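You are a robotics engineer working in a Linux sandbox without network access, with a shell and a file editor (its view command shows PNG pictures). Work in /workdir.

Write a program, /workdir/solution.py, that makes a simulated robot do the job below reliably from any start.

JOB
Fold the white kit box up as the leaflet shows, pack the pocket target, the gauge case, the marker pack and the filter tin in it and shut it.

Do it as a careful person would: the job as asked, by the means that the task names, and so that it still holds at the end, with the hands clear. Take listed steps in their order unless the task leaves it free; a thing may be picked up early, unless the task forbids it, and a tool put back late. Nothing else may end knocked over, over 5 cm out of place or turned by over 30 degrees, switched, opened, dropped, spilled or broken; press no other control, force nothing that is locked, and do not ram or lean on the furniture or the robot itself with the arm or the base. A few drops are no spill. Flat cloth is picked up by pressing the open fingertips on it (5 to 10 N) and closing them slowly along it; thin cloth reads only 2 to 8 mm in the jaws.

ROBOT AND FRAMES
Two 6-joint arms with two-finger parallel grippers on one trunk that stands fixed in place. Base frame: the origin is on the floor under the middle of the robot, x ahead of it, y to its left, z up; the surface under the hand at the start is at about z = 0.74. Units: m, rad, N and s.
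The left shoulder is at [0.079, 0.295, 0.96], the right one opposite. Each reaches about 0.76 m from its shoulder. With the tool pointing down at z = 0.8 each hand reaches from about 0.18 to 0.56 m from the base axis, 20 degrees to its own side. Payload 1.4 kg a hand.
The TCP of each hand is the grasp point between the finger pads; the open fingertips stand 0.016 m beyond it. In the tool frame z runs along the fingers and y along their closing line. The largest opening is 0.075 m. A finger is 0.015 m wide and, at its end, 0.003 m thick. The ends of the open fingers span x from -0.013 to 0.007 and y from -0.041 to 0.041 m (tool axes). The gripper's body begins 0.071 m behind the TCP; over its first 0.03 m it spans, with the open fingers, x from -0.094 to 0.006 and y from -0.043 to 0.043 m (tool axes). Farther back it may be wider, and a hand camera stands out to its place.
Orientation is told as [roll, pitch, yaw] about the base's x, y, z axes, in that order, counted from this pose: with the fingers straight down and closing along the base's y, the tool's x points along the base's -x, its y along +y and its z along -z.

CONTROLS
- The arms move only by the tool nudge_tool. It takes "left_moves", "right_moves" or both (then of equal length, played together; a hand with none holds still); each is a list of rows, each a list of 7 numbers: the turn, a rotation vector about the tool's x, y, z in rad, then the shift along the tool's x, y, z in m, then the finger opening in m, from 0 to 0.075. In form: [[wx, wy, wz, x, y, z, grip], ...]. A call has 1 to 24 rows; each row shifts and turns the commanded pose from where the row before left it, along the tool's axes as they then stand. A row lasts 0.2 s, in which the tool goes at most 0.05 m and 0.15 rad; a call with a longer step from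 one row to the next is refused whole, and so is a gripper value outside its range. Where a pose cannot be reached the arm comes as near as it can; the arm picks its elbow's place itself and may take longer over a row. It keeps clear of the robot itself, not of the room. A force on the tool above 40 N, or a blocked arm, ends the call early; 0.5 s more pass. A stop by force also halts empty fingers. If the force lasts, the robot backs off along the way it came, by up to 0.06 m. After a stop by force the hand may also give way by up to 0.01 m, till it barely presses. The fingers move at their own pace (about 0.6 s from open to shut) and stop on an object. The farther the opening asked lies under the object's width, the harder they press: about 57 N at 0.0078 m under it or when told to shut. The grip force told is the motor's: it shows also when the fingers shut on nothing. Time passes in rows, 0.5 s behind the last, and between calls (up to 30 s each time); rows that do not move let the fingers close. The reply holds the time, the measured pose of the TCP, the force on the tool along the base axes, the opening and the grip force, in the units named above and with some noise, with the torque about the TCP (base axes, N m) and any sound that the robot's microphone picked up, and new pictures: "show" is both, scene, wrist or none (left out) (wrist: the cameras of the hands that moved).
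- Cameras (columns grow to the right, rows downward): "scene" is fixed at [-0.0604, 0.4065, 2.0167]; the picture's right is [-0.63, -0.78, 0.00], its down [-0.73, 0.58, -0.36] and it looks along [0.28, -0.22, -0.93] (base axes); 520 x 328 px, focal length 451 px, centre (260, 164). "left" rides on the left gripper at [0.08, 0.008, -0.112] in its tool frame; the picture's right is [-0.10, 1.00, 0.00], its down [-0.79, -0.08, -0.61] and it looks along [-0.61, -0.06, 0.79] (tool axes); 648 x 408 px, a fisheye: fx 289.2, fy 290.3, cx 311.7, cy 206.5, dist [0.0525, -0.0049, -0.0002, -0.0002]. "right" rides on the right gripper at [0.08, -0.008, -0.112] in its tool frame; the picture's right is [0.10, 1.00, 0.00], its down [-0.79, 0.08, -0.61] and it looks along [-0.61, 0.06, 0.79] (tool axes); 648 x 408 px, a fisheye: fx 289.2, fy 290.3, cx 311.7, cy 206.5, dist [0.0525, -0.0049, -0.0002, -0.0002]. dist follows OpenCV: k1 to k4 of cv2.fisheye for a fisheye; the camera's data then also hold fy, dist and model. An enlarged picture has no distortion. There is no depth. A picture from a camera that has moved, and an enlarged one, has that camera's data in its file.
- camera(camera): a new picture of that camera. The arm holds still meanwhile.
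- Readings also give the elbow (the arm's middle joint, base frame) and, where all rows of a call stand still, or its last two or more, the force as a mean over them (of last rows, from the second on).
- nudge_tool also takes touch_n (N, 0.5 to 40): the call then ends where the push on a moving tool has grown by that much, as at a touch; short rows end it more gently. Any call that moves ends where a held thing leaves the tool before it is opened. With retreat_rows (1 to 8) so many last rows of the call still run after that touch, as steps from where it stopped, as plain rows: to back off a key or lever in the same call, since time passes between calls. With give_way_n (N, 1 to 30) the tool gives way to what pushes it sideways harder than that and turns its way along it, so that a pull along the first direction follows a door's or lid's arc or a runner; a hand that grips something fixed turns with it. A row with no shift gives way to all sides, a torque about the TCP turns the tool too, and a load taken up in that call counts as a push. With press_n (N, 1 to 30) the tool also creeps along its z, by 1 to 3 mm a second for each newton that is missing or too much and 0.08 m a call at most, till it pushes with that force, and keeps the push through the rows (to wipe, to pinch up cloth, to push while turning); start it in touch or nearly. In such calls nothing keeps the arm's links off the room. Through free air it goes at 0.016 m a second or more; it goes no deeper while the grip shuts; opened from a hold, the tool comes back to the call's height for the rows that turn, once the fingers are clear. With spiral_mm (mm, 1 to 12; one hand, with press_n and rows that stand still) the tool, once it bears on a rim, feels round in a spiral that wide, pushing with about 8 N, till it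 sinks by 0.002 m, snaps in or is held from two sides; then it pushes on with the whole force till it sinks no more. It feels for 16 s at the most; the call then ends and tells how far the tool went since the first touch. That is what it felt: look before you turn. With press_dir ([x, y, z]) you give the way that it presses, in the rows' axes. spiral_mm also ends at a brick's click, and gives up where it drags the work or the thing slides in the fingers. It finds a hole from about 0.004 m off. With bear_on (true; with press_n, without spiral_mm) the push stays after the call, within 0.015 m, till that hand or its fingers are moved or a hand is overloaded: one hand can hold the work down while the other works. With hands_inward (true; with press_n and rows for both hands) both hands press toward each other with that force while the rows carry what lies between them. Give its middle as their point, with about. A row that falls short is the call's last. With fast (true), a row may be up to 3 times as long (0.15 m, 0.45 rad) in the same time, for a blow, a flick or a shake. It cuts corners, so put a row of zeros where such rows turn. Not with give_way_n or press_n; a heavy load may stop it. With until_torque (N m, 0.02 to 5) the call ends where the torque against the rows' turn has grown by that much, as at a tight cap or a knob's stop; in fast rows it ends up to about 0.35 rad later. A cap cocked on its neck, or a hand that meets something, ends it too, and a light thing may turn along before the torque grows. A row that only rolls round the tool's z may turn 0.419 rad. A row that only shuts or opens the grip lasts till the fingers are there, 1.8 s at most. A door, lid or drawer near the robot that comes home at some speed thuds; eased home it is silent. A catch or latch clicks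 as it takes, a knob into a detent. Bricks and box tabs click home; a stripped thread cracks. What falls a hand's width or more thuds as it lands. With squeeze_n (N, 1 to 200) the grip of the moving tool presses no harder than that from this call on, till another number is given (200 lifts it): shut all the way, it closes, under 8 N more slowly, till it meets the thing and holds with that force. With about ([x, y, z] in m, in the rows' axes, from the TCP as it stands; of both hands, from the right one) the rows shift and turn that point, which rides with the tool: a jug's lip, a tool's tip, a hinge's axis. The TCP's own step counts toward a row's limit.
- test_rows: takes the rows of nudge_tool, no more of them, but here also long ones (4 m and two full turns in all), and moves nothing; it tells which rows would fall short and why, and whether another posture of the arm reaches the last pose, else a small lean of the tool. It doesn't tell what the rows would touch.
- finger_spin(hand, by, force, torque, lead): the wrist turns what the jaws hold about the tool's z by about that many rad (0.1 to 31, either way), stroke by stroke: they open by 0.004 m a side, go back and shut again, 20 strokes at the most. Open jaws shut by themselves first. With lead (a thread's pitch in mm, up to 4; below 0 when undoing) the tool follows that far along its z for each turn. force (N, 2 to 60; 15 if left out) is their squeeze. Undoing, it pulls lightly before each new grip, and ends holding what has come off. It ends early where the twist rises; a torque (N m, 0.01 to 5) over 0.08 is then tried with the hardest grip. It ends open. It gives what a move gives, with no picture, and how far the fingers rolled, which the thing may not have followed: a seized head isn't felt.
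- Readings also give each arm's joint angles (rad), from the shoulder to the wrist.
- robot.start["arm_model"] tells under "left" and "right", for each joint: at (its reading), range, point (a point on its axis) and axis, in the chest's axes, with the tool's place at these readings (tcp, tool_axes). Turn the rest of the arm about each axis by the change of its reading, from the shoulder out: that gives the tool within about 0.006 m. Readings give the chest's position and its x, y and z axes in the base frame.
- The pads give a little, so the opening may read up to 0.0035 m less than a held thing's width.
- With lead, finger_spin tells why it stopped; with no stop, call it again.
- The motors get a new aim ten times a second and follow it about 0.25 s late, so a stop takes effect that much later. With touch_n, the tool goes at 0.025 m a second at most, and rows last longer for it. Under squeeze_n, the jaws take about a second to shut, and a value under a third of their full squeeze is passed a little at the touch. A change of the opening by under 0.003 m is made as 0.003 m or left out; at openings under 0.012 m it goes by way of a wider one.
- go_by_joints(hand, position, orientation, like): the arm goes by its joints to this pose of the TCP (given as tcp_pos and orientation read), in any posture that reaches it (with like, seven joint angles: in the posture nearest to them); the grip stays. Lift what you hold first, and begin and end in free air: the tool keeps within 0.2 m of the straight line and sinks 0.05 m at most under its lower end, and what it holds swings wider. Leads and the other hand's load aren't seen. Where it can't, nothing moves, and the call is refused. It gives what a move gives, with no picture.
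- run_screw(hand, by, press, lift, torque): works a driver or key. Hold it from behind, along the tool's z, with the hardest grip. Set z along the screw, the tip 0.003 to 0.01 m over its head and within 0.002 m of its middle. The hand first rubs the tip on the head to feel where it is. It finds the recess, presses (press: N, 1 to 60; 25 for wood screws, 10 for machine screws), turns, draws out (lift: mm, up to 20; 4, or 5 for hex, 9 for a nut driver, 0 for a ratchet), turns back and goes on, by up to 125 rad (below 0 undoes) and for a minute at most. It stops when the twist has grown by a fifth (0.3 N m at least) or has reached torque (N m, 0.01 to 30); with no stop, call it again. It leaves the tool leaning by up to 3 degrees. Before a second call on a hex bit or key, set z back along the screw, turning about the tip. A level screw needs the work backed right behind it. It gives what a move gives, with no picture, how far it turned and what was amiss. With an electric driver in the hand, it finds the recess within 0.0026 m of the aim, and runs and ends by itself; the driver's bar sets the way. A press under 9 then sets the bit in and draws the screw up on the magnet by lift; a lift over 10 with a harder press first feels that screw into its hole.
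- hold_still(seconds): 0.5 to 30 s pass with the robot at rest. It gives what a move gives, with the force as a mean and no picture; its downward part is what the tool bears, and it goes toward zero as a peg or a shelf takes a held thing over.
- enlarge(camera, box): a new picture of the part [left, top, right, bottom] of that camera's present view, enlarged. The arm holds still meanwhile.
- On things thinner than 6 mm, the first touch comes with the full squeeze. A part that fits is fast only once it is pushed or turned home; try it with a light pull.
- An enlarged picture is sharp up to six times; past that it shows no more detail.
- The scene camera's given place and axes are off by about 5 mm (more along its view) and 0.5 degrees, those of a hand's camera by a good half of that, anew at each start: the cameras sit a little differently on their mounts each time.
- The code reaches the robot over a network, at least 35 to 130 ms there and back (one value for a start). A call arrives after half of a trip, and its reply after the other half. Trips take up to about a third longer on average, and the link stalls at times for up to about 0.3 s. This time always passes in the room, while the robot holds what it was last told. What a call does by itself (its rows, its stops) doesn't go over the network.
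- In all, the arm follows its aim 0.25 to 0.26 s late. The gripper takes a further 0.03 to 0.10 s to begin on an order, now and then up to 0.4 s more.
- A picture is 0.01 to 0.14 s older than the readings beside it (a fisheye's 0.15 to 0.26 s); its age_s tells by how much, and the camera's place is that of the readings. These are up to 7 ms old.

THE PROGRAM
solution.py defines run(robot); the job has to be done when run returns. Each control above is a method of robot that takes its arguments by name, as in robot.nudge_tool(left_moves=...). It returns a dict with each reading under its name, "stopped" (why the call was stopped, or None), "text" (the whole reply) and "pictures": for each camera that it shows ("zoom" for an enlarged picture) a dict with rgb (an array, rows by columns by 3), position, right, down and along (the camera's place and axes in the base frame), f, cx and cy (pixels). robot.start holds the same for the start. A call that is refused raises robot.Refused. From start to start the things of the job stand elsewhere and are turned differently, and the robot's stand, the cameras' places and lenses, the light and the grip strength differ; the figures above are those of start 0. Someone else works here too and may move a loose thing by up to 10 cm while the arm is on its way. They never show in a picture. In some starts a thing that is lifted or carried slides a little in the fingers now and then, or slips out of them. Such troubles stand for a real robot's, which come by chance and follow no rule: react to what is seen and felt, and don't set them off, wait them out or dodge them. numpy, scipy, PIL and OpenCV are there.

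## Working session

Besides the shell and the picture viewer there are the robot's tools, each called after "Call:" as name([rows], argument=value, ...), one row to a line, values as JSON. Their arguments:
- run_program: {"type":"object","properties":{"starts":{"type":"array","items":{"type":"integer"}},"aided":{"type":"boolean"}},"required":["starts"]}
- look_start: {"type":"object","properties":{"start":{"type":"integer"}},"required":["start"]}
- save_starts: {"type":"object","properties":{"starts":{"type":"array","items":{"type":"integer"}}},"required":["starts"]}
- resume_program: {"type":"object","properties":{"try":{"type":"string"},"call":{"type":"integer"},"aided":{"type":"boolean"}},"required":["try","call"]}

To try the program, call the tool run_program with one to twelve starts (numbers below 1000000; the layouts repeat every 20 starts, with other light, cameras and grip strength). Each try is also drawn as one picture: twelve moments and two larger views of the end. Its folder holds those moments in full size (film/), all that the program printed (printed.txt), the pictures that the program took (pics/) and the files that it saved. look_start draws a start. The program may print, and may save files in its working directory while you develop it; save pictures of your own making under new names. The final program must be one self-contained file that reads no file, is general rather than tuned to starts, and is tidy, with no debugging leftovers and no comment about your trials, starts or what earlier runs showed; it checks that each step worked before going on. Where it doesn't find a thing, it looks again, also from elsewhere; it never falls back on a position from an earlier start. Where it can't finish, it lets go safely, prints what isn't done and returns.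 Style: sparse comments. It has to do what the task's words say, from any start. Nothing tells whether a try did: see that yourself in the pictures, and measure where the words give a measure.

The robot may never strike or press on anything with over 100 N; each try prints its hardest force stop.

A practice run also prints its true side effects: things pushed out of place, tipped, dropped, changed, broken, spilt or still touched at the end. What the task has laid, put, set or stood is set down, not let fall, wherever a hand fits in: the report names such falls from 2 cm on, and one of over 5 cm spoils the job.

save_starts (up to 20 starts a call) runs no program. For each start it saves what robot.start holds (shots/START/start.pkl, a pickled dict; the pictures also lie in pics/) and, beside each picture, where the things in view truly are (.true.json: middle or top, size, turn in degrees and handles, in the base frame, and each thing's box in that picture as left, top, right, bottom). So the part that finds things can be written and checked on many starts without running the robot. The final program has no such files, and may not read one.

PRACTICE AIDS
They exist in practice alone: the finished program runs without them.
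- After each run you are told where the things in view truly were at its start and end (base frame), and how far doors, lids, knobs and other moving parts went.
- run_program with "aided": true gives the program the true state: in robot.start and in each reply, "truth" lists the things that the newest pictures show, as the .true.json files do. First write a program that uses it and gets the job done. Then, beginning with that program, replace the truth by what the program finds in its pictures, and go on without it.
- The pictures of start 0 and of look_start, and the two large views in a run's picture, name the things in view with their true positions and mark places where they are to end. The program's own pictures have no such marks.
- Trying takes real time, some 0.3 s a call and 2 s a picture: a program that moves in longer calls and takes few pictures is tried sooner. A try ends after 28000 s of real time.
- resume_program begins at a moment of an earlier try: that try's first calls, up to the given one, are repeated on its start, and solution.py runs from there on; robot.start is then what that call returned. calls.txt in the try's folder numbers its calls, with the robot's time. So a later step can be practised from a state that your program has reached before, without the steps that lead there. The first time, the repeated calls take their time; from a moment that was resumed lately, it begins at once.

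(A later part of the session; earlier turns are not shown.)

Call:
run_program(starts=[300,301,302,303,305,306,308,311,312,315,317,319], aided=true)

```text
start 300: the program ran to its end; ended at 1412 s after 558 calls; force stops 4, the hardest at 40 N; side effects: none; picture: runs/134_start300/film.png
truly, at the start (base frame, m): white kit box middle [0.345, 0.301, 0.741], turned 175.0 degrees; pocket target middle [0.293, -0.084, 0.752], turned -90.0 degrees; white kit box inside top [0.344, 0.299, 0.743], turned 175.0 degrees; gauge case middle [0.293, -0.16, 0.754], turned -90.0 degrees; marker pack middle [0.397, -0.084, 0.753], turned -90.0 degrees; filter tin middle [0.397, -0.16, 0.753], turned -90.0 degrees; white kit box back wall middle [0.335, 0.19, 0.741], turned to -0.0 degrees (shut 90.0, open 0.0); white kit box left back ear middle [0.45, 0.181, 0.741], turned to 0.0 degrees (shut 90.0, open 0.0); white kit box lid middle [0.326, 0.085, 0.741], turned to 0.0 degrees (shut 90.0, open 0.0); white kit box right back ear middle [0.22, 0.201, 0.741], turned to 0.0 degrees (shut 90.0, open 0.0); white kit box left lid wing middle [0.431, 0.073, 0.741], turned to 0.0 degrees (shut 90.0, open 0.0); white kit box left side middle [0.46, 0.291, 0.741], turned to 0.0 degrees (shut 90.0, open 0.0); white kit box right lid wing middle [0.221, 0.091, 0.741], turned to 0.0 degrees (shut 90.0, open 0.0); white kit box right side middle [0.229, 0.311, 0.741], turned to 0.0 degrees (shut 90.0, open 0.0); white kit box lid flap middle [0.317, -0.015, 0.741], turned to 0.0 degrees (shut 90.0, open 0.0); kit box leaflet middle [0.628, 0.189, 0.873], turned -104.0 degrees
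truly, at the end (base frame, m): white kit box middle [0.377, 0.056, 0.741], turned -2.0 degrees; white kit box inside top [0.377, 0.058, 0.743], turned -2.0 degrees; gauge case middle [0.419, 0.09, 0.753], turned 178.0 degrees; marker pack middle [0.329, 0.027, 0.752], turned -92.0 degrees; filter tin middle [0.427, 0.024, 0.752], turned -92.0 degrees; kit goods tray middle [0.345, -0.122, 0.746], turned -90.0 degrees; white kit box wall top middle [0.374, -0.027, 0.79], turned to 80.2 degrees (shut 90.0, open 0.0); white kit box front wall middle [0.374, -0.03, 0.766], turned to 89.5 degrees (shut 90.0, open 0.0); white kit box inner wall middle [0.374, -0.023, 0.767], turned to 98.8 degrees (shut 90.0, open 0.0); white kit box lid flap middle [0.374, -0.019, 0.764], turned to 85.1 degrees (shut 90.0, open 0.0); white kit box left side middle [0.285, 0.06, 0.766], turned to 89.6 degrees (shut 90.0, open 0.0); white kit box left lid wing middle [0.291, 0.064, 0.768], turned to 93.6 degrees (shut 90.0, open 0.0); white kit box lid middle [0.377, 0.063, 0.786], turned to 94.6 degrees (shut 90.0, open 0.0); white kit box right lid wing middle [0.462, 0.058, 0.768], turned to 95.5 degrees (shut 90.0, open 0.0); white kit box right side middle [0.469, 0.053, 0.766], turned to 89.7 degrees (shut 90.0, open 0.0); white kit box left back ear middle [0.315, 0.142, 0.766], turned to 89.5 degrees (shut 90.0, open 0.0)
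truly, parts that move: white kit box back wall turns from 90 (shut) to 0 (open) degrees: -0 at the start, -1.2 to 90.5 on the way, 38.3 at the end; white kit box left back ear turns from 90 (shut) to 0 (open) degrees: 0 at the start, -78.8 to 155.3 on the way, 89.5 at the end; white kit box lid turns from 90 (shut) to 0 (open) degrees: 0 at the start, -1.8 to 94.7 on the way, 94.6 at the end; white kit box right back ear turns from 90 (shut) to 0 (open) degrees: 0 at the start, -20 to 155 on the way, 89.8 at the end; white kit box left lid wing turns from 90 (shut) to 0 (open) degrees: 0 at the start, 0 to 168 on the way, 93.6 at the end; white kit box left side turns from 90 (shut) to 0 (open) degrees: 0 at the start, 0 to 163.1 on the way, 89.6 at the end; white kit box right lid wing turns from 90 (shut) to 0 (open) degrees: 0 at the start, 0 to 171.9 on the way, 95.5 at the end; white kit box right side turns from 90 (shut) to 0 (open) degrees: 0 at the start, 0 to 144.9 on the way, 89.7 at the end

start 301: the program ran to its end; ended at 1312 s after 516 calls; force stops 0; side effects: none; picture: runs/134_start301/film.png
truly, at the start (base frame, m): white kit box middle [0.402, 0.318, 0.741], turned 177.0 degrees; pocket target middle [0.343, -0.084, 0.752], turned -90.0 degrees; white kit box inside top [0.402, 0.316, 0.743], turned 177.0 degrees; gauge case middle [0.343, -0.16, 0.754], turned -90.0 degrees; marker pack middle [0.447, -0.084, 0.753], turned -90.0 degrees; filter tin middle [0.447, -0.16, 0.753], turned -90.0 degrees; white kit box back wall middle [0.396, 0.207, 0.741], turned to -0.0 degrees (shut 90.0, open 0.0); white kit box right back ear middle [0.281, 0.214, 0.741], turned to 0.0 degrees (shut 90.0, open 0.0); kit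 goods tray middle [0.395, -0.122, 0.746], turned -90.0 degrees; white kit box lid middle [0.391, 0.102, 0.741], turned to 0.0 degrees (shut 90.0, open 0.0); white kit box lid flap middle [0.385, 0.001, 0.741], turned to 0.0 degrees (shut 90.0, open 0.0); white kit box right lid wing middle [0.285, 0.104, 0.741], turned to 0.0 degrees (shut 90.0, open 0.0); white kit box right side middle [0.287, 0.324, 0.741], turned to 0.0 degrees (shut 90.0, open 0.0); white kit box left back ear middle [0.512, 0.201, 0.741], turned to 0.0 degrees (shut 90.0, open 0.0); white kit box left lid wing middle [0.496, 0.093, 0.741], turned to 0.0 degrees (shut 90.0, open 0.0); white kit box left side middle [0.518, 0.311, 0.741], turned to 0.0 degrees (shut 90.0, open 0.0)
truly, at the end (base frame, m): white kit box middle [0.393, 0.067, 0.741], turned 3.0 degrees; pocket target middle [0.353, 0.101, 0.751], turned -87.0 degrees; white kit box inside top [0.393, 0.069, 0.743], turned 3.0 degrees; gauge case middle [0.431, 0.106, 0.753], turned -87.0 degrees; marker pack middle [0.348, 0.037, 0.752], turned -86.0 degrees; filter tin middle [0.445, 0.043, 0.752], turned -87.0 degrees; kit goods tray middle [0.395, -0.122, 0.746], turned -90.0 degrees; white kit box wall top middle [0.398, -0.016, 0.79], turned to 85.6 degrees (shut 90.0, open 0.0); white kit box front wall middle [0.399, -0.019, 0.766], turned to 89.4 degrees (shut 90.0, open 0.0); white kit box inner wall middle [0.398, -0.012, 0.766], turned to 93.5 degrees (shut 90.0, open 0.0); white kit box lid flap middle [0.398, -0.008, 0.764], turned to 85.2 degrees (shut 90.0, open 0.0); white kit box left side middle [0.302, 0.062, 0.766], turned to 89.6 degrees (shut 90.0, open 0.0); white kit box left lid wing middle [0.306,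 0.067, 0.768], turned to 90.4 degrees (shut 90.0, open 0.0); white kit box lid middle [0.393, 0.074, 0.787], turned to 94.5 degrees (shut 90.0, open 0.0); white kit box right lid wing middle [0.478, 0.077, 0.768], turned to 95.6 degrees (shut 90.0, open 0.0); white kit box right side middle [0.485, 0.073, 0.766], turned to 89.8 degrees (shut 90.0, open 0.0)
truly, parts that move: white kit box back wall turns from 90 (shut) to 0 (open) degrees: -0 at the start, -1.1 to 90.5 on the way, 38.8 at the end; white kit box right back ear turns from 90 (shut) to 0 (open) degrees: 0 at the start, -21 to 155.6 on the way, 89.8 at the end; white kit box lid turns from 90 (shut) to 0 (open) degrees: 0 at the start, -3.2 to 94.8 on the way, 94.5 at the end; white kit box lid flap turns from 90 (shut) to 0 (open) degrees: 0 at the start, -1.9 to 127.7 on the way, 85.2 at the end; white kit box right lid wing turns from 90 (shut) to 0 (open) degrees: 0 at the start, 0 to 172 on the way, 95.6 at the end; white kit box right side turns from 90 (shut) to 0 (open) degrees: 0 at the start, 0 to 145.3 on the way, 89.8 at the end; white kit box left back ear turns from 90 (shut) to 0 (open) degrees: 0 at the start, -76.3 to 154.2 on the way, 89.6 at the end; white kit box left lid wing turns from 90 (shut) to 0 (open) degrees: 0 at the start, 0 to 163 on the way, 90.4 at the end

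start 302: the program ran to its end; ended at 1474 s after 579 calls; force stops 0; side effects: none; picture: runs/134_start302/film.png
truly, at the start (base frame, m): white kit box middle [0.518, 0.29, 0.741], turned -166.0 degrees; pocket target middle [0.443, -0.134, 0.752], turned -90.0 degrees; white kit box inside top [0.518, 0.288, 0.743], turned -166.0 degrees; gauge case middle [0.443, -0.21, 0.754], turned -90.0 degrees; marker pack middle [0.547, -0.134, 0.753], turned -90.0 degrees; filter tin middle [0.547, -0.21, 0.753], turned -90.0 degrees; white kit box right back ear middle [0.432, 0.155, 0.741], turned to 0.0 degrees (shut 90.0, open 0.0); white kit box right side middle [0.406, 0.262, 0.741], turned to 0.0 degrees (shut 90.0, open 0.0); white kit box right lid wing middle [0.468, 0.052, 0.741], turned to 0.0 degrees (shut 90.0, open 0.0); white kit box back wall middle [0.544, 0.182, 0.741], turned to -0.0 degrees (shut 90.0, open 0.0); white kit box right front ear middle [0.379, 0.371, 0.741], turned to -0.0 degrees (shut 90.0, open 0.0); white kit box lid middle [0.57, 0.08, 0.741], turned to 0.0 degrees (shut 90.0, open 0.0); white kit box front wall middle [0.491, 0.397, 0.741], turned to -0.0 degrees (shut 90.0, open 0.0); white kit box wall top middle [0.485, 0.424, 0.741], turned to -0.0 degrees (shut 90.0, open 0.0); white kit box lid flap middle [0.594, -0.018, 0.741], turned to 0.0 degrees (shut 90.0, open 0.0); white kit box left back ear middle [0.656, 0.211, 0.741], turned to 0.0 degrees (shut 90.0, open 0.0)
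truly, at the end (base frame, m): white kit box middle [0.406, 0.063, 0.741], turned -4.0 degrees; pocket target middle [0.367, 0.103, 0.751], turned -95.0 degrees; white kit box inside top [0.406, 0.065, 0.743], turned -4.0 degrees; gauge case middle [0.45, 0.099, 0.753], turned -95.0 degrees; marker pack middle [0.359, 0.038, 0.752], turned -94.0 degrees; white kit box wall top middle [0.399, -0.02, 0.79], turned to 85.5 degrees (shut 90.0, open 0.0); kit goods tray middle [0.495, -0.172, 0.746], turned -90.0 degrees; white kit box front wall middle [0.399, -0.023, 0.766], turned to 89.4 degrees (shut 90.0, open 0.0); white kit box inner wall middle [0.4, -0.016, 0.766], turned to 93.6 degrees (shut 90.0, open 0.0); white kit box lid flap middle [0.4, -0.012, 0.763], turned to 85.0 degrees (shut 90.0, open 0.0); white kit box left side middle [0.314, 0.07, 0.766], turned to 89.6 degrees (shut 90.0, open 0.0); white kit box left lid wing middle [0.322, 0.074, 0.768], turned to 97.4 degrees (shut 90.0, open 0.0); white kit box lid middle [0.406, 0.07, 0.786], turned to 94.7 degrees (shut 90.0, open 0.0); white kit box right side middle [0.497, 0.056, 0.766], turned to 89.9 degrees (shut 90.0, open 0.0); white kit box right lid wing middle [0.492, 0.061, 0.767], turned to 92.8 degrees (shut 90.0, open 0.0); white kit box left back ear middle [0.348, 0.151, 0.766], turned to 89.6 degrees (shut 90.0, open 0.0)
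truly, parts that move: white kit box right back ear turns from 90 (shut) to 0 (open) degrees: 0 at the start, -57.2 to 155 on the way, 89.9 at the end; white kit box right side turns from 90 (shut) to 0 (open) degrees: 0 at the start, 0 to 157.5 on the way, 89.9 at the end; white kit box right lid wing turns from 90 (shut) to 0 (open) degrees: 0 at the start, 0 to 165.9 on the way, 92.8 at the end; white kit box back wall turns from 90 (shut) to 0 (open) degrees: -0 at the start, -1 to 90.5 on the way, 39.4 at the end; white kit box right front ear turns from 90 (shut) to 0 (open) degrees: -0 at the start, -56.9 to 155.1 on the way, 89.6 at the end; white kit box lid turns from 90 (shut) to 0 (open) degrees: 0 at the start, -2.4 to 94.8 on the way, 94.7 at the end; white kit box front wall turns from 90 (shut) to 0 (open) degrees: -0 at the start, -0.6 to 90.6 on the way, 89.4 at the end; white kit box wall top turns from 90 (shut) to 0 (open) degrees: -0 at the start, -0 to 87.9 on the way, 85.5 at the end

start 303: the program ran to its end; ended at 1488 s after 600 calls; force stops 1, the hardest at 40 N; side effects: none; picture: runs/134_start303/film.png
truly, at the start (base frame, m): white kit box middle [0.465, 0.198, 0.741], turned -179.0 degrees; pocket target middle [0.392, -0.186, 0.752], turned -89.0 degrees; white kit box inside top [0.465, 0.196, 0.743], turned -179.0 degrees; gauge case middle [0.393, -0.262, 0.754], turned -89.0 degrees; marker pack middle [0.496, -0.185, 0.753], turned -89.0 degrees; filter tin middle [0.497, -0.261, 0.753], turned -89.0 degrees; white kit box right back ear middle [0.351, 0.086, 0.741], turned to 0.0 degrees (shut 90.0, open 0.0); kit goods tray middle [0.445, -0.223, 0.746], turned -89.0 degrees; white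 kit box right side middle [0.349, 0.196, 0.741], turned to 0.0 degrees (shut 90.0, open 0.0); white kit box right lid wing middle [0.362, -0.023, 0.741], turned to 0.0 degrees (shut 90.0, open 0.0); white kit box back wall middle [0.466, 0.087, 0.741], turned to -0.0 degrees (shut 90.0, open 0.0); white kit box lid flap middle [0.469, -0.119, 0.741], turned to 0.0 degrees (shut 90.0, open 0.0); white kit box lid middle [0.468, -0.018, 0.741], turned to 0.0 degrees (shut 90.0, open 0.0); white kit box right front ear middle [0.348, 0.309, 0.741], turned to -0.0 degrees (shut 90.0, open 0.0); white kit box left back ear middle [0.582, 0.089, 0.741], turned to 0.0 degrees (shut 90.0, open 0.0); white kit box front wall middle [0.463, 0.309, 0.741], turned to -0.0 degrees (shut 90.0, open 0.0)
truly, at the end (base frame, m): white kit box middle [0.396, 0.075, 0.741], turned 0.0 degrees; pocket target middle [0.352, 0.112, 0.751], turned -90.0 degrees; white kit box inside top [0.396, 0.076, 0.743], turned 0.0 degrees; gauge case middle [0.435, 0.112, 0.753], turned -89.0 degrees; marker pack middle [0.35, 0.046, 0.752], turned -90.0 degrees; filter tin middle [0.448, 0.047, 0.752], turned -89.0 degrees; kit goods tray middle [0.445, -0.223, 0.746], turned -89.0 degrees; white kit box wall top middle [0.396, -0.009, 0.79], turned to 82.1 degrees (shut 90.0, open 0.0); white kit box front wall middle [0.396, -0.012, 0.766], turned to 89.5 degrees (shut 90.0, open 0.0); white kit box inner wall middle [0.396, -0.005, 0.767], turned to 97.0 degrees (shut 90.0, open 0.0); white kit box lid flap middle [0.396, -0.001, 0.764], turned to 85.2 degrees (shut 90.0, open 0.0); white kit box left side middle [0.304, 0.075, 0.766], turned to 89.6 degrees (shut 90.0, open 0.0); white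 kit box left lid wing middle [0.31, 0.079, 0.768], turned to 94.5 degrees (shut 90.0, open 0.0); white kit box lid middle [0.396, 0.082, 0.787], turned to 94.5 degrees (shut 90.0, open 0.0); white kit box right lid wing middle [0.481, 0.079, 0.768], turned to 94.6 degrees (shut 90.0, open 0.0); white kit box right side middle [0.487, 0.074, 0.766], turned to 90.1 degrees (shut 90.0, open 0.0)
truly, parts that move: white kit box right back ear turns from 90 (shut) to 0 (open) degrees: 0 at the start, -44.6 to 155.7 on the way, 89.9 at the end; white kit box right side turns from 90 (shut) to 0 (open) degrees: 0 at the start, 0 to 153.6 on the way, 90.1 at the end; white kit box right lid wing turns from 90 (shut) to 0 (open) degrees: 0 at the start, 0 to 171.4 on the way, 94.6 at the end; white kit box back wall turns from 90 (shut) to 0 (open) degrees: -0 at the start, -1 to 90.5 on the way, 90.5 at the end; white kit box lid flap turns from 90 (shut) to 0 (open) degrees: 0 at the start, -1.5 to 127.9 on the way, 85.2 at the end; white kit box lid turns from 90 (shut) to 0 (open) degrees: 0 at the start, -1.8 to 94.7 on the way, 94.5 at the end; white kit box right front ear turns from 90 (shut) to 0 (open) degrees: -0 at the start, -44.2 to 155 on the way, 89.6 at the end; white kit box left back ear turns from 90 (shut) to 0 (open) degrees: 0 at the start, -14.9 to 154.2 on the way, 89.4 at the end

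start 305: the program ran to its end; ended at 1424 s after 569 calls; force stops 0; side effects: none; picture: runs/134_start305/film.png
truly, at the start (base frame, m): white kit box middle [0.514, 0.272, 0.741], turned 165.0 degrees; pocket target middle [0.393, -0.134, 0.752], turned -90.0 degrees; white kit box inside top [0.513, 0.27, 0.743], turned 165.0 degrees; gauge case middle [0.393, -0.21, 0.754], turned -90.0 degrees; marker pack middle [0.497, -0.134, 0.753], turned -90.0 degrees; filter tin middle [0.497, -0.21, 0.753], turned -90.0 degrees; white kit box right lid wing middle [0.354, 0.088, 0.741], turned to 0.0 degrees (shut 90.0, open 0.0); white kit box right back ear middle [0.373, 0.196, 0.741], turned to 0.0 degrees (shut 90.0, open 0.0); white kit box lid middle [0.457, 0.063, 0.741], turned to 0.0 degrees (shut 90.0, open 0.0); white kit box back wall middle [0.484, 0.165, 0.741], turned to -0.0 degrees (shut 90.0, open 0.0); white kit box right side middle [0.402, 0.302, 0.741], turned to 0.0 degrees (shut 90.0, open 0.0); white kit box lid flap middle [0.43, -0.034, 0.741], turned to 0.0 degrees (shut 90.0, open 0.0); white kit box left lid wing middle [0.558, 0.033, 0.741], turned to 0.0 degrees (shut 90.0, open 0.0); kit goods tray middle [0.445, -0.172, 0.746], turned -90.0 degrees; white kit box left back ear middle [0.596, 0.136, 0.741], turned to 0.0 degrees (shut 90.0, open 0.0); white kit box right front ear middle [0.431, 0.411, 0.741], turned to -0.0 degrees (shut 90.0, open 0.0)
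truly, at the end (base frame, m): white kit box middle [0.39, 0.067, 0.741], turned 0.0 degrees; pocket target middle [0.349, 0.104, 0.751], turned -91.0 degrees; white kit box inside top [0.39, 0.069, 0.743], turned 0.0 degrees; gauge case middle [0.431, 0.104, 0.753], turned -90.0 degrees; marker pack middle [0.343, 0.038, 0.752], turned -90.0 degrees; filter tin middle [0.443, 0.038, 0.752], turned -91.0 degrees; kit goods tray middle [0.445, -0.172, 0.746], turned -90.0 degrees; white kit box wall top middle [0.39, -0.017, 0.79], turned to 79.4 degrees (shut 90.0, open 0.0); white kit box front wall middle [0.39, -0.02, 0.766], turned to 89.5 degrees (shut 90.0, open 0.0); white kit box inner wall middle [0.39, -0.013, 0.767], turned to 99.6 degrees (shut 90.0, open 0.0); white kit box lid flap middle [0.39, -0.008, 0.763], turned to 85.1 degrees (shut 90.0, open 0.0); white kit box left side middle [0.298, 0.067, 0.766], turned to 89.6 degrees (shut 90.0, open 0.0); white kit box left lid wing middle [0.304, 0.071, 0.767], turned to 93.9 degrees (shut 90.0, open 0.0); white kit box lid middle [0.39, 0.074, 0.786], turned to 94.7 degrees (shut 90.0, open 0.0); white kit box right lid wing middle [0.475, 0.072, 0.768], turned to 95.2 degrees (shut 90.0, open 0.0); white kit box right side middle [0.481, 0.067, 0.766], turned to 90.3 degrees (shut 90.0, open 0.0)
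truly, parts that move: white kit box right lid wing turns from 90 (shut) to 0 (open) degrees: 0 at the start, 0 to 171.3 on the way, 95.2 at the end; white kit box right back ear turns from 90 (shut) to 0 (open) degrees: 0 at the start, -48.6 to 154.8 on the way, 89.8 at the end; white kit box lid turns from 90 (shut) to 0 (open) degrees: 0 at the start, -1.7 to 94.8 on the way, 94.7 at the end; white kit box back wall turns from 90 (shut) to 0 (open) degrees: -0 at the start, -1 to 90.5 on the way, 90.5 at the end; white kit box right side turns from 90 (shut) to 0 (open) degrees: 0 at the start, 0 to 154.8 on the way, 90.3 at the end; white kit box lid flap turns from 90 (shut) to 0 (open) degrees: 0 at the start, -0.6 to 124.6 on the way, 85.1 at the end; white kit box left lid wing turns from 90 (shut) to 0 (open) degrees: 0 at the start, 0 to 167.5 on the way, 93.9 at the end; white kit box left back ear turns from 90 (shut) to 0 (open) degrees: 0 at the start, -78.3 to 155.2 on the way, 89.8 at the end

start 306: the program ran to its end; ended at 1381 s after 555 calls; force stops 1, the hardest at 40 N; side effects: none; picture: runs/134_start306/film.png
truly, at the start (base frame, m): white kit box middle [0.522, 0.226, 0.741], turned 141.0 degrees; pocket target middle [0.443, -0.184, 0.752], turned -90.0 degrees; white kit box inside top [0.521, 0.225, 0.743], turned 141.0 degrees; gauge case middle [0.443, -0.26, 0.754], turned -90.0 degrees; marker pack middle [0.547, -0.184, 0.753], turned -90.0 degrees; filter tin middle [0.547, -0.26, 0.753], turned -90.0 degrees; white kit box right lid wing middle [0.301, 0.123, 0.741], turned to 0.0 degrees (shut 90.0, open 0.0); white kit box lid middle [0.385, 0.059, 0.741], turned to -0.0 degrees (shut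 90.0, open 0.0); white kit box right back ear middle [0.363, 0.214, 0.741], turned to 0.0 degrees (shut 90.0, open 0.0); kit goods tray middle [0.495, -0.222, 0.746], turned -90.0 degrees; white kit box lid flap middle [0.321, -0.019, 0.741], turned to 0.0 degrees (shut 90.0, open 0.0); white kit box back wall middle [0.452, 0.141, 0.741], turned to -0.0 degrees (shut 90.0, open 0.0); white kit box left lid wing middle [0.465, -0.01, 0.741], turned to 0.0 degrees (shut 90.0, open 0.0); white kit box right side middle [0.432, 0.3, 0.741], turned to 0.0 degrees (shut 90.0, open 0.0); white kit box left back ear middle [0.542, 0.068, 0.741], turned to 0.0 degrees (shut 90.0, open 0.0); white kit box left side middle [0.612, 0.153, 0.741], turned to 0.0 degrees (shut 90.0, open 0.0)
truly, at the end (base frame, m): white kit box middle [0.406, 0.073, 0.741], turned 0.0 degrees; pocket target middle [0.362, 0.109, 0.751], turned -90.0 degrees; white kit box inside top [0.406, 0.075, 0.743], turned 0.0 degrees; gauge case middle [0.446, 0.111, 0.753], turned -88.0 degrees; kit goods tray middle [0.495, -0.222, 0.746], turned -90.0 degrees; white kit box wall top middle [0.406, -0.01, 0.79], turned to 81.3 degrees (shut 90.0, open 0.0); white kit box front wall middle [0.406, -0.013, 0.766], turned to 89.5 degrees (shut 90.0, open 0.0); white kit box inner wall middle [0.406, -0.006, 0.767], turned to 97.7 degrees (shut 90.0, open 0.0); white kit box lid flap middle [0.406, -0.002, 0.763], turned to 84.9 degrees (shut 90.0, open 0.0); white kit box left side middle [0.314, 0.073, 0.766], turned to 89.6 degrees (shut 90.0, open 0.0); white kit box left lid wing middle [0.32, 0.078, 0.767], turned to 91.9 degrees (shut 90.0, open 0.0); white kit box lid middle [0.406, 0.08, 0.786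], turned to 94.8 degrees (shut 90.0, open 0.0); white kit box right lid wing middle [0.492, 0.078, 0.768], turned to 94.6 degrees (shut 90.0, open 0.0); white kit box right side middle [0.497, 0.074, 0.766], turned to 90.4 degrees (shut 90.0, open 0.0); white kit box left back ear middle [0.341, 0.156, 0.766], turned to 89.6 degrees (shut 90.0, open 0.0)
truly, parts that move: white kit box right lid wing turns from 90 (shut) to 0 (open) degrees: 0 at the start, 0 to 170.2 on the way, 94.6 at the end; white kit box lid turns from 90 (shut) to 0 (open) degrees: -0 at the start, -1.1 to 94.8 on the way, 94.8 at the end; white kit box right back ear turns from 90 (shut) to 0 (open) degrees: 0 at the start, -50.1 to 155 on the way, 89.7 at the end; white kit box lid flap turns from 90 (shut) to 0 (open) degrees: 0 at the start, -1.7 to 127.6 on the way, 84.9 at the end; white kit box back wall turns from 90 (shut) to 0 (open) degrees: -0 at the start, -0.9 to 90.5 on the way, 87.5 at the end; white kit box left lid wing turns from 90 (shut) to 0 (open) degrees: 0 at the start, 0 to 169.6 on the way, 91.9 at the end; white kit box right side turns from 90 (shut) to 0 (open) degrees: 0 at the start, 0 to 155.3 on the way, 90.4 at the end; white kit box left back ear turns from 90 (shut) to 0 (open) degrees: 0 at the start, -77.7 to 155.2 on the way, 89.6 at the end

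start 308: the program ran to its end; ended at 1305 s after 524 calls; force stops 0; side effects: none; picture: runs/134_start308/film.png
truly, at the start (base frame, m): white kit box middle [0.4, 0.28, 0.741], turned -165.0 degrees; pocket target middle [0.343, -0.134, 0.752], turned -90.0 degrees; white kit box inside top [0.4, 0.278, 0.743], turned -165.0 degrees; gauge case middle [0.343, -0.21, 0.754], turned -90.0 degrees; marker pack middle [0.447, -0.134, 0.753], turned -90.0 degrees; filter tin middle [0.447, -0.21, 0.753], turned -90.0 degrees; white kit box right back ear middle [0.316, 0.144, 0.741], turned to 0.0 degrees (shut 90.0, open 0.0); white kit box right lid wing middle [0.354, 0.041, 0.741], turned to 0.0 degrees (shut 90.0, open 0.0); white kit box right side middle [0.288, 0.25, 0.741], turned to 0.0 degrees (shut 90.0, open 0.0); white kit box back wall middle [0.428, 0.173, 0.741], turned to -0.0 degrees (shut 90.0, open 0.0); white kit box lid middle [0.455, 0.071, 0.741], turned to 0.0 degrees (shut 90.0, open 0.0); white kit box lid flap middle [0.481, -0.027, 0.741], turned to 0.0 degrees (shut 90.0, open 0.0); white kit box right front ear middle [0.259, 0.359, 0.741], turned to -0.0 degrees (shut 90.0, open 0.0); white kit box left back ear middle [0.54, 0.203, 0.741], turned to 0.0 degrees (shut 90.0, open 0.0); white kit box left lid wing middle [0.558, 0.095, 0.741], turned to 0.0 degrees (shut 90.0, open 0.0); white kit box front wall middle [0.371, 0.387, 0.741], turned to -0.0 degrees (shut 90.0, open 0.0)
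truly, at the end (base frame, m): white kit box middle [0.39, 0.067, 0.741], turned 1.0 degrees; pocket target middle [0.346, 0.101, 0.751], turned -90.0 degrees; white kit box inside top [0.39, 0.068, 0.743], turned 1.0 degrees; gauge case middle [0.429, 0.104, 0.753], turned -88.0 degrees; marker pack middle [0.343, 0.038, 0.752], turned -89.0 degrees; filter tin middle [0.44, 0.04, 0.752], turned -90.0 degrees; kit goods tray middle [0.395, -0.172, 0.746], turned -90.0 degrees; white kit box wall top middle [0.392, -0.017, 0.79], turned to 86.5 degrees (shut 90.0, open 0.0); white kit box front wall middle [0.392, -0.02, 0.766], turned to 89.4 degrees (shut 90.0, open 0.0); white kit box inner wall middle [0.392, -0.013, 0.766], turned to 92.6 degrees (shut 90.0, open 0.0); white kit box lid flap middle [0.392, -0.009, 0.764], turned to 85.3 degrees (shut 90.0, open 0.0); white kit box left side middle [0.299, 0.065, 0.766], turned to 89.6 degrees (shut 90.0, open 0.0); white kit box left lid wing middle [0.304, 0.069, 0.768], turned to 93.4 degrees (shut 90.0, open 0.0); white kit box lid middle [0.39, 0.074, 0.787], turned to 94.4 degrees (shut 90.0, open 0.0); white kit box right lid wing middle [0.476, 0.073, 0.768], turned to 95.3 degrees (shut 90.0, open 0.0); white kit box right side middle [0.482, 0.068, 0.766], turned to 90.1 degrees (shut 90.0, open 0.0)
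truly, parts that move: white kit box right back ear turns from 90 (shut) to 0 (open) degrees: 0 at the start, -52.9 to 155.4 on the way, 89.8 at the end; white kit box right lid wing turns from 90 (shut) to 0 (open) degrees: 0 at the start, 0 to 171.9 on the way, 95.3 at the end; white kit box right side turns from 90 (shut) to 0 (open) degrees: 0 at the start, 0 to 156.1 on the way, 90.1 at the end; white kit box back wall turns from 90 (shut) to 0 (open) degrees: -0 at the start, -0.8 to 90.5 on the way, 37.6 at the end; white kit box lid turns from 90 (shut) to 0 (open) degrees: 0 at the start, -1 to 94.8 on the way, 94.4 at the end; white kit box lid flap turns from 90 (shut) to 0 (open) degrees: 0 at the start, -1.9 to 127.7 on the way, 85.3 at the end; white kit box right front ear turns from 90 (shut) to 0 (open) degrees: -0 at the start, -52.6 to 155 on the way, 89.6 at the end; white kit box left back ear turns from 90 (shut) to 0 (open) degrees: 0 at the start, -73.9 to 154.4 on the way, 89.6 at the end

start 311: the program ran to its end; ended at 1423 s after 568 calls; force stops 0; side effects: none; picture: runs/134_start311/film.png
truly, at the start (base frame, m): white kit box middle [0.432, 0.195, 0.741], turned 169.0 degrees; pocket target middle [0.393, -0.234, 0.752], turned -90.0 degrees; white kit box inside top [0.432, 0.193, 0.743], turned 169.0 degrees; gauge case middle [0.393, -0.31, 0.754], turned -90.0 degrees; marker pack middle [0.497, -0.234, 0.753], turned -90.0 degrees; filter tin middle [0.497, -0.31, 0.753], turned -90.0 degrees; white kit box right lid wing middle [0.287, -0.001, 0.741], turned to 0.0 degrees (shut 90.0, open 0.0); white kit box right back ear middle [0.298, 0.108, 0.741], turned to 0.0 degrees (shut 90.0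, open 0.0); white kit box lid flap middle [0.372, -0.117, 0.741], turned to 0.0 degrees (shut 90.0, open 0.0); kit goods tray middle [0.445, -0.272, 0.746], turned -90.0 degrees; white kit box lid middle [0.391, -0.018, 0.741], turned to 0.0 degrees (shut 90.0, open 0.0); white kit box back wall middle [0.411, 0.086, 0.741], turned to -0.0 degrees (shut 90.0, open 0.0); white kit box right side middle [0.319, 0.217, 0.741], turned to 0.0 degrees (shut 90.0, open 0.0); white kit box left lid wing middle [0.495, -0.041, 0.741], turned to 0.0 degrees (shut 90.0, open 0.0); white kit box left back ear middle [0.525, 0.065, 0.741], turned to 0.0 degrees (shut 90.0, open 0.0); white kit box right front ear middle [0.34, 0.327, 0.741], turned to -0.0 degrees (shut 90.0, open 0.0)
truly, at the end (base frame, m): white kit box middle [0.384, 0.071, 0.741], turned -3.0 degrees; pocket target middle [0.349, 0.109, 0.751], turned -94.0 degrees; white kit box inside top [0.384, 0.072, 0.743], turned -3.0 degrees; marker pack middle [0.338, 0.045, 0.752], turned -93.0 degrees; kit goods tray middle [0.445, -0.273, 0.746], turned -90.0 degrees; white kit box wall top middle [0.379, -0.013, 0.79], turned to 87.0 degrees (shut 90.0, open 0.0); white kit box front wall middle [0.379, -0.016, 0.766], turned to 89.4 degrees (shut 90.0, open 0.0); white kit box inner wall middle [0.379, -0.009, 0.766], turned to 92.1 degrees (shut 90.0, open 0.0); white kit box lid flap middle [0.379, -0.004, 0.765], turned to 85.4 degrees (shut 90.0, open 0.0); white kit box left side middle [0.292, 0.076, 0.766], turned to 89.6 degrees (shut 90.0, open 0.0); white kit box left lid wing middle [0.298, 0.08, 0.768], turned to 93.9 degrees (shut 90.0, open 0.0); white kit box lid middle [0.384, 0.078, 0.787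], turned to 94.3 degrees (shut 90.0, open 0.0); white kit box right lid wing middle [0.469, 0.07, 0.768], turned to 95.5 degrees (shut 90.0, open 0.0); white kit box right side middle [0.475, 0.065, 0.766], turned to 89.9 degrees (shut 90.0, open 0.0); white kit box left back ear middle [0.324, 0.157, 0.766], turned to 90.1 degrees (shut 90.0, open 0.0)
truly, parts that move: white kit box right lid wing turns from 90 (shut) to 0 (open) degrees: 0 at the start, -0.5 to 172 on the way, 95.5 at the end; white kit box right back ear turns from 90 (shut) to 0 (open) degrees: 0 at the start, -52.4 to 155.6 on the way, 89.9 at the end; white kit box lid flap turns from 90 (shut) to 0 (open) degrees: 0 at the start, -1.1 to 127.8 on the way, 85.4 at the end; white kit box lid turns from 90 (shut) to 0 (open) degrees: 0 at the start, -1.9 to 94.5 on the way, 94.3 at the end; white kit box back wall turns from 90 (shut) to 0 (open) degrees: -0 at the start, -1.1 to 90.5 on the way, 90.5 at the end; white kit box right side turns from 90 (shut) to 0 (open) degrees: 0 at the start, 0 to 155.9 on the way, 89.9 at the end; white kit box left lid wing turns from 90 (shut) to 0 (open) degrees: 0 at the start, 0 to 171.1 on the way, 93.9 at the end; white kit box left back ear turns from 90 (shut) to 0 (open) degrees: 0 at the start, -77.5 to 152.6 on the way, 90.1 at the end

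start 312: the program ran to its end; ended at 1192 s after 467 calls; force stops 0; side effects: none; picture: runs/134_start312/film.png
truly, at the start (base frame, m): white kit box middle [0.35, 0.171, 0.741], turned 173.0 degrees; pocket target middle [0.293, -0.234, 0.752], turned -90.0 degrees; white kit box inside top [0.35, 0.169, 0.743], turned 173.0 degrees; gauge case middle [0.293, -0.31, 0.754], turned -90.0 degrees; marker pack middle [0.397, -0.234, 0.753], turned -90.0 degrees; filter tin middle [0.397, -0.31, 0.753], turned -90.0 degrees; white kit box right back ear middle [0.222, 0.075, 0.741], turned to 0.0 degrees (shut 90.0, open 0.0); white kit box back wall middle [0.337, 0.061, 0.741], turned to -0.0 degrees (shut 90.0, open 0.0); white kit box right lid wing middle [0.219, -0.035, 0.741], turned to 0.0 degrees (shut 90.0, open 0.0); white kit box lid middle [0.325, -0.044, 0.741], turned to 0.0 degrees (shut 90.0, open 0.0); white kit box right side middle [0.235, 0.184, 0.741], turned to 0.0 degrees (shut 90.0, open 0.0); white kit box lid flap middle [0.313, -0.144, 0.741], turned to 0.0 degrees (shut 90.0, open 0.0); white kit box left lid wing middle [0.429, -0.06, 0.741], turned to 0.0 degrees (shut 90.0, open 0.0); white kit box left back ear middle [0.452, 0.048, 0.741], turned to 0.0 degrees (shut 90.0, open 0.0); kit goods tray middle [0.345, -0.272, 0.746], turned -90.0 degrees; white kit box left side middle [0.465, 0.157, 0.741], turned to 0.0 degrees (shut 90.0, open 0.0)
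truly, at the end (base frame, m): white kit box middle [0.386, 0.088, 0.741], turned -3.0 degrees; white kit box inside top [0.386, 0.09, 0.743], turned -3.0 degrees; marker pack middle [0.342, 0.065, 0.752], turned -93.0 degrees; kit goods tray middle [0.345, -0.272, 0.746], turned -90.0 degrees; white kit box wall top middle [0.382, 0.005, 0.79], turned to 81.9 degrees (shut 90.0, open 0.0); white kit box front wall middle [0.382, 0.001, 0.766], turned to 89.5 degrees (shut 90.0, open 0.0); white kit box inner wall middle [0.382, 0.009, 0.767], turned to 97.2 degrees (shut 90.0, open 0.0); white kit box lid flap middle [0.383, 0.013, 0.763], turned to 85.0 degrees (shut 90.0, open 0.0); white kit box left side middle [0.295, 0.093, 0.766], turned to 89.6 degrees (shut 90.0, open 0.0); white kit box left lid wing middle [0.301, 0.097, 0.768], turned to 95.0 degrees (shut 90.0, open 0.0); white kit box lid middle [0.387, 0.095, 0.786], turned to 94.7 degrees (shut 90.0, open 0.0); white kit box right side middle [0.478, 0.084, 0.766], turned to 89.6 degrees (shut 90.0, open 0.0); white kit box right lid wing middle [0.472, 0.089, 0.767], turned to 93.8 degrees (shut 90.0, open 0.0); white kit box left back ear middle [0.326, 0.175, 0.766], turned to 89.6 degrees (shut 90.0, open 0.0); white kit box back wall middle [0.39, 0.176, 0.766], turned to 87.6 degrees (shut 90.0, open 0.0)
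truly, parts that move: white kit box right back ear turns from 90 (shut) to 0 (open) degrees: 0 at the start, -26.5 to 154.8 on the way, 87.2 at the end; white kit box back wall turns from 90 (shut) to 0 (open) degrees: -0 at the start, -1 to 90.5 on the way, 87.6 at the end; white kit box right lid wing turns from 90 (shut) to 0 (open) degrees: 0 at the start, 0 to 169.2 on the way, 93.8 at the end; white kit box lid turns from 90 (shut) to 0 (open) degrees: 0 at the start, -1 to 94.8 on the way, 94.7 at the end; white kit box right side turns from 90 (shut) to 0 (open) degrees: 0 at the start, 0 to 147.3 on the way, 89.6 at the end; white kit box lid flap turns from 90 (shut) to 0 (open) degrees: 0 at the start, -0.1 to 124.8 on the way, 85 at the end; white kit box left lid wing turns from 90 (shut) to 0 (open) degrees: 0 at the start, 0 to 168.7 on the way, 95 at the end; white kit box left back ear turns from 90 (shut) to 0 (open) degrees: 0 at the start, -77.9 to 153.5 on the way, 89.6 at the end

start 315: the program ran to its end; ended at 999 s after 390 calls; force stops 0; side effects: kit box left dust is still touched; picture: runs/134_start315/film.png
truly, at the start (base frame, m): white kit box middle [0.436, 0.157, 0.741], turned 168.0 degrees; pocket target middle [0.393, -0.234, 0.752], turned -90.0 degrees; white kit box inside top [0.436, 0.156, 0.743], turned 168.0 degrees; gauge case middle [0.393, -0.31, 0.754], turned -90.0 degrees; marker pack middle [0.497, -0.234, 0.753], turned -90.0 degrees; filter tin middle [0.497, -0.31, 0.753], turned -90.0 degrees; white kit box right lid wing middle [0.288, -0.036, 0.741], turned to 0.0 degrees (shut 90.0, open 0.0); white kit box right back ear middle [0.301, 0.073, 0.741], turned to 0.0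 degrees (shut 90.0, open 0.0); white kit box lid flap middle [0.371, -0.153, 0.741], turned to 0.0 degrees (shut 90.0, open 0.0); kit goods tray middle [0.445, -0.272, 0.746], turned -90.0 degrees; white kit box lid middle [0.392, -0.054, 0.741], turned to 0.0 degrees (shut 90.0, open 0.0); white kit box back wall middle [0.413, 0.049, 0.741], turned to -0.0 degrees (shut 90.0, open 0.0); white kit box right side middle [0.323, 0.181, 0.741], turned to 0.0 degrees (shut 90.0, open 0.0); white kit box left lid wing middle [0.495, -0.079, 0.741], turned to 0.0 degrees (shut 90.0, open 0.0); white kit box left back ear middle [0.527, 0.026, 0.741], turned to 0.0 degrees (shut 90.0, open 0.0); white kit box right front ear middle [0.346, 0.291, 0.741], turned to -0.0 degrees (shut 90.0, open 0.0)
truly, at the end (base frame, m): white kit box middle [0.405, 0.142, 0.741], turned 58.0 degrees; pocket target middle [0.393, -0.234, 0.752], turned -90.0 degrees; white kit box inside top [0.403, 0.142, 0.743], turned 58.0 degrees; gauge case middle [0.393, -0.31, 0.754], turned -90.0 degrees; marker pack middle [0.497, -0.234, 0.753], turned -90.0 degrees; filter tin middle [0.497, -0.31, 0.753], turned -90.0 degrees; white kit box left lid wing middle [0.194, 0.148, 0.833], turned to 0.2 degrees (shut 90.0, open 0.0); white kit box left side middle [0.356, 0.064, 0.766], turned to 89.3 degrees (shut 90.0, open 0.0); white kit box left back ear middle [0.3, 0.13, 0.766], turned to 89.6 degrees (shut 90.0, open 0.0); white kit box wall top middle [0.476, 0.097, 0.79], turned to 87.8 degrees (shut 90.0, open 0.0); white kit box lid middle [0.251, 0.237, 0.831], turned to -0.3 degrees (shut 90.0, open 0.0); kit goods tray middle [0.445, -0.272, 0.746], turned -90.0 degrees; white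 kit box lid flap middle [0.191, 0.274, 0.902], turned to 9.2 degrees (shut 90.0, open 0.0); white kit box inner wall middle [0.472, 0.099, 0.766], turned to 91.3 degrees (shut 90.0, open 0.0); white kit box front wall middle [0.478, 0.096, 0.766], turned to 89.4 degrees (shut 90.0, open 0.0); white kit box back wall middle [0.316, 0.196, 0.758], turned to 43.7 degrees (shut 90.0, open 0.0)
truly, parts that move: white kit box right lid wing turns from 90 (shut) to 0 (open) degrees: 0 at the start, 0 to 42.4 on the way, 19.1 at the end; white kit box right back ear turns from 90 (shut) to 0 (open) degrees: 0 at the start, -56.5 to 155.2 on the way, 89.9 at the end; white kit box lid flap turns from 90 (shut) to 0 (open) degrees: 0 at the start, -2.9 to 63.3 on the way, 9.2 at the end; white kit box lid turns from 90 (shut) to 0 (open) degrees: 0 at the start, -1.9 to 1.7 on the way, -0.3 at the end; white kit box back wall turns from 90 (shut) to 0 (open) degrees: -0 at the start, -1.6 to 90.5 on the way, 43.7 at the end; white kit box right side turns from 90 (shut) to 0 (open) degrees: 0 at the start, 0 to 157.3 on the way, 89.9 at the end; white kit box left lid wing turns from 90 (shut) to 0 (open) degrees: 0 at the start, 0 to 0.3 on the way, 0.2 at the end; white kit box left back ear turns from 90 (shut) to 0 (open) degrees: 0 at the start, -70.5 to 153.5 on the way, 89.6 at the end
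Not done: the box is not to be seen

start 317: the program ran to its end; ended at 1330 s after 530 calls; force stops 0; side effects: none; picture: runs/134_start317/film.png
truly, at the start (base frame, m): white kit box middle [0.394, 0.13, 0.741], turned -162.0 degrees; pocket target middle [0.343, -0.284, 0.752], turned -90.0 degrees; white kit box inside top [0.394, 0.128, 0.743], turned -162.0 degrees; gauge case middle [0.343, -0.36, 0.754], turned -90.0 degrees; marker pack middle [0.447, -0.284, 0.753], turned -90.0 degrees; filter tin middle [0.447, -0.36, 0.753], turned -90.0 degrees; white kit box right side middle [0.284, 0.094, 0.741], turned to 0.0 degrees (shut 90.0, open 0.0); white kit box right back ear middle [0.319, -0.011, 0.741], turned to 0.0 degrees (shut 90.0, open 0.0); white kit box right front ear middle [0.249, 0.2, 0.741], turned to -0.0 degrees (shut 90.0, open 0.0); white kit box back wall middle [0.428, 0.025, 0.741], turned to -0.0 degrees (shut 90.0, open 0.0); white kit box right lid wing middle [0.362, -0.112, 0.741], turned to 0.0 degrees (shut 90.0, open 0.0); white kit box front wall middle [0.359, 0.235, 0.741], turned to -0.0 degrees (shut 90.0, open 0.0); white kit box wall top middle [0.351, 0.261, 0.741], turned to -0.0 degrees (shut 90.0, open 0.0); white kit box lid middle [0.461, -0.076, 0.741], turned to 0.0 degrees (shut 90.0, open 0.0); white kit box inner wall middle [0.342, 0.287, 0.741], turned to 0.0 degrees (shut 90.0, open 0.0); white kit box left side middle [0.504, 0.166, 0.741], turned to 0.0 degrees (shut 90.0, open 0.0)
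truly, at the end (base frame, m): white kit box middle [0.397, 0.06, 0.741], turned 2.0 degrees; pocket target middle [0.354, 0.093, 0.751], turned -88.0 degrees; white kit box inside top [0.397, 0.062, 0.743], turned 2.0 degrees; gauge case middle [0.436, 0.098, 0.753], turned -88.0 degrees; marker pack middle [0.351, 0.031, 0.752], turned -88.0 degrees; filter tin middle [0.446, 0.033, 0.752], turned -88.0 degrees; kit goods tray middle [0.395, -0.322, 0.746], turned -90.0 degrees; white kit box wall top middle [0.399, -0.023, 0.79], turned to 85.2 degrees (shut 90.0, open 0.0); white kit box front wall middle [0.399, -0.027, 0.766], turned to 89.4 degrees (shut 90.0, open 0.0); white kit box inner wall middle [0.399, -0.02, 0.766], turned to 93.9 degrees (shut 90.0, open 0.0); white kit box lid flap middle [0.399, -0.015, 0.764], turned to 85.1 degrees (shut 90.0, open 0.0); white kit box left side middle [0.305, 0.058, 0.766], turned to 89.6 degrees (shut 90.0, open 0.0); white kit box left lid wing middle [0.311, 0.062, 0.768], turned to 93.6 degrees (shut 90.0, open 0.0); white kit box lid middle [0.397, 0.067, 0.786], turned to 94.6 degrees (shut 90.0, open 0.0); white kit box right lid wing middle [0.482, 0.067, 0.768], turned to 95.5 degrees (shut 90.0, open 0.0); white kit box right side middle [0.488, 0.063, 0.766], turned to 89.8 degrees (shut 90.0, open 0.0)
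truly, parts that move: white kit box right side turns from 90 (shut) to 0 (open) degrees: 0 at the start, 0 to 152.8 on the way, 89.8 at the end; white kit box right back ear turns from 90 (shut) to 0 (open) degrees: 0 at the start, -42.2 to 155.3 on the way, 89.8 at the end; white kit box right front ear turns from 90 (shut) to 0 (open) degrees: -0 at the start, -41.8 to 154.9 on the way, 89.6 at the end; white kit box back wall turns from 90 (shut) to 0 (open) degrees: -0 at the start, -1 to 90.5 on the way, 88.3 at the end; white kit box right lid wing turns from 90 (shut) to 0 (open) degrees: 0 at the start, 0 to 171.6 on the way, 95.5 at the end; white kit box front wall turns from 90 (shut) to 0 (open) degrees: -0 at the start, -0.3 to 90.7 on the way, 89.4 at the end; white kit box wall top turns from 90 (shut) to 0 (open) degrees: -0 at the start, -0 to 86.3 on the way, 85.2 at the end; white kit box lid turns from 90 (shut) to 0 (open) degrees: 0 at the start, -0.9 to 94.8 on the way, 94.6 at the end

start 319: the program ran to its end; ended at 1690 s after 660 calls; force stops 0; side effects: none; picture: runs/134_start319/film.png
truly, at the start (base frame, m): white kit box middle [0.409, 0.13, 0.741], turned 169.0 degrees; pocket target middle [0.293, -0.284, 0.752], turned -90.0 degrees; white kit box inside top [0.409, 0.128, 0.743], turned 169.0 degrees; gauge case middle [0.293, -0.36, 0.754], turned -90.0 degrees; marker pack middle [0.397, -0.284, 0.753], turned -90.0 degrees; filter tin middle [0.397, -0.36, 0.753], turned -90.0 degrees; white kit box right back ear middle [0.276, 0.043, 0.741], turned to 0.0 degrees (shut 90.0, open 0.0); white kit box right lid wing middle [0.265, -0.066, 0.741], turned to 0.0 degrees (shut 90.0, open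 0.0); white kit box back wall middle [0.389, 0.021, 0.741], turned to -0.0 degrees (shut 90.0, open 0.0); white kit box lid middle [0.37, -0.083, 0.741], turned to 0.0 degrees (shut 90.0, open 0.0); white kit box lid flap middle [0.351, -0.182, 0.741], turned to 0.0 degrees (shut 90.0, open 0.0); kit goods tray middle [0.345, -0.322, 0.746], turned -90.0 degrees; white kit box right side middle [0.296, 0.151, 0.741], turned to 0.0 degrees (shut 90.0, open 0.0); white kit box left lid wing middle [0.473, -0.105, 0.741], turned to 0.0 degrees (shut 90.0, open 0.0); white kit box left back ear middle [0.503, 0.0, 0.741], turned to 0.0 degrees (shut 90.0, open 0.0); white kit box right front ear middle [0.316, 0.262, 0.741], turned to -0.0 degrees (shut 90.0, open 0.0)
truly, at the end (base frame, m): white kit box middle [0.418, 0.078, 0.741], turned -1.0 degrees; white kit box inside top [0.418, 0.08, 0.743], turned -1.0 degrees; kit goods tray middle [0.345, -0.322, 0.746], turned -90.0 degrees; white kit box wall top middle [0.417, -0.005, 0.79], turned to 83.5 degrees (shut 90.0, open 0.0); white kit box front wall middle [0.416, -0.008, 0.766], turned to 89.4 degrees (shut 90.0, open 0.0); white kit box inner wall middle [0.417, -0.001, 0.767], turned to 95.6 degrees (shut 90.0, open 0.0); white kit box lid flap middle [0.417, 0.003, 0.764], turned to 85.2 degrees (shut 90.0, open 0.0); white kit box left side middle [0.327, 0.08, 0.766], turned to 89.6 degrees (shut 90.0, open 0.0); white kit box left lid wing middle [0.333, 0.085, 0.768], turned to 94.8 degrees (shut 90.0, open 0.0); white kit box lid middle [0.418, 0.085, 0.787], turned to 94.5 degrees (shut 90.0, open 0.0); white kit box right lid wing middle [0.503, 0.081, 0.768], turned to 96.0 degrees (shut 90.0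, open 0.0); white kit box right side middle [0.51, 0.076, 0.766], turned to 90.2 degrees (shut 90.0, open 0.0); kit box leaflet middle [0.669, -0.055, 0.873], turned -94.0 degrees; white kit box left back ear middle [0.355, 0.163, 0.766], turned to 89.8 degrees (shut 90.0, open 0.0)
truly, parts that move: white kit box right back ear turns from 90 (shut) to 0 (open) degrees: 0 at the start, -78.8 to 155.4 on the way, 86 at the end; white kit box right lid wing turns from 90 (shut) to 0 (open) degrees: 0 at the start, 0 to 171.8 on the way, 96 at the end; white kit box back wall turns from 90 (shut) to 0 (open) degrees: -0 at the start, -0.8 to 90.5 on the way, 90.5 at the end; white kit box lid turns from 90 (shut) to 0 (open) degrees: 0 at the start, -2.3 to 94.7 on the way, 94.5 at the end; white kit box lid flap turns from 90 (shut) to 0 (open) degrees: 0 at the start, -1.9 to 128 on the way, 85.2 at the end; white kit box right side turns from 90 (shut) to 0 (open) degrees: 0 at the start, 0 to 162.8 on the way, 90.2 at the end; white kit box left lid wing turns from 90 (shut) to 0 (open) degrees: 0 at the start, 0 to 170.5 on the way, 94.8 at the end; white kit box left back ear turns from 90 (shut) to 0 (open) degrees: 0 at the start, -78.3 to 154.6 on the way, 89.8 at the end
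```

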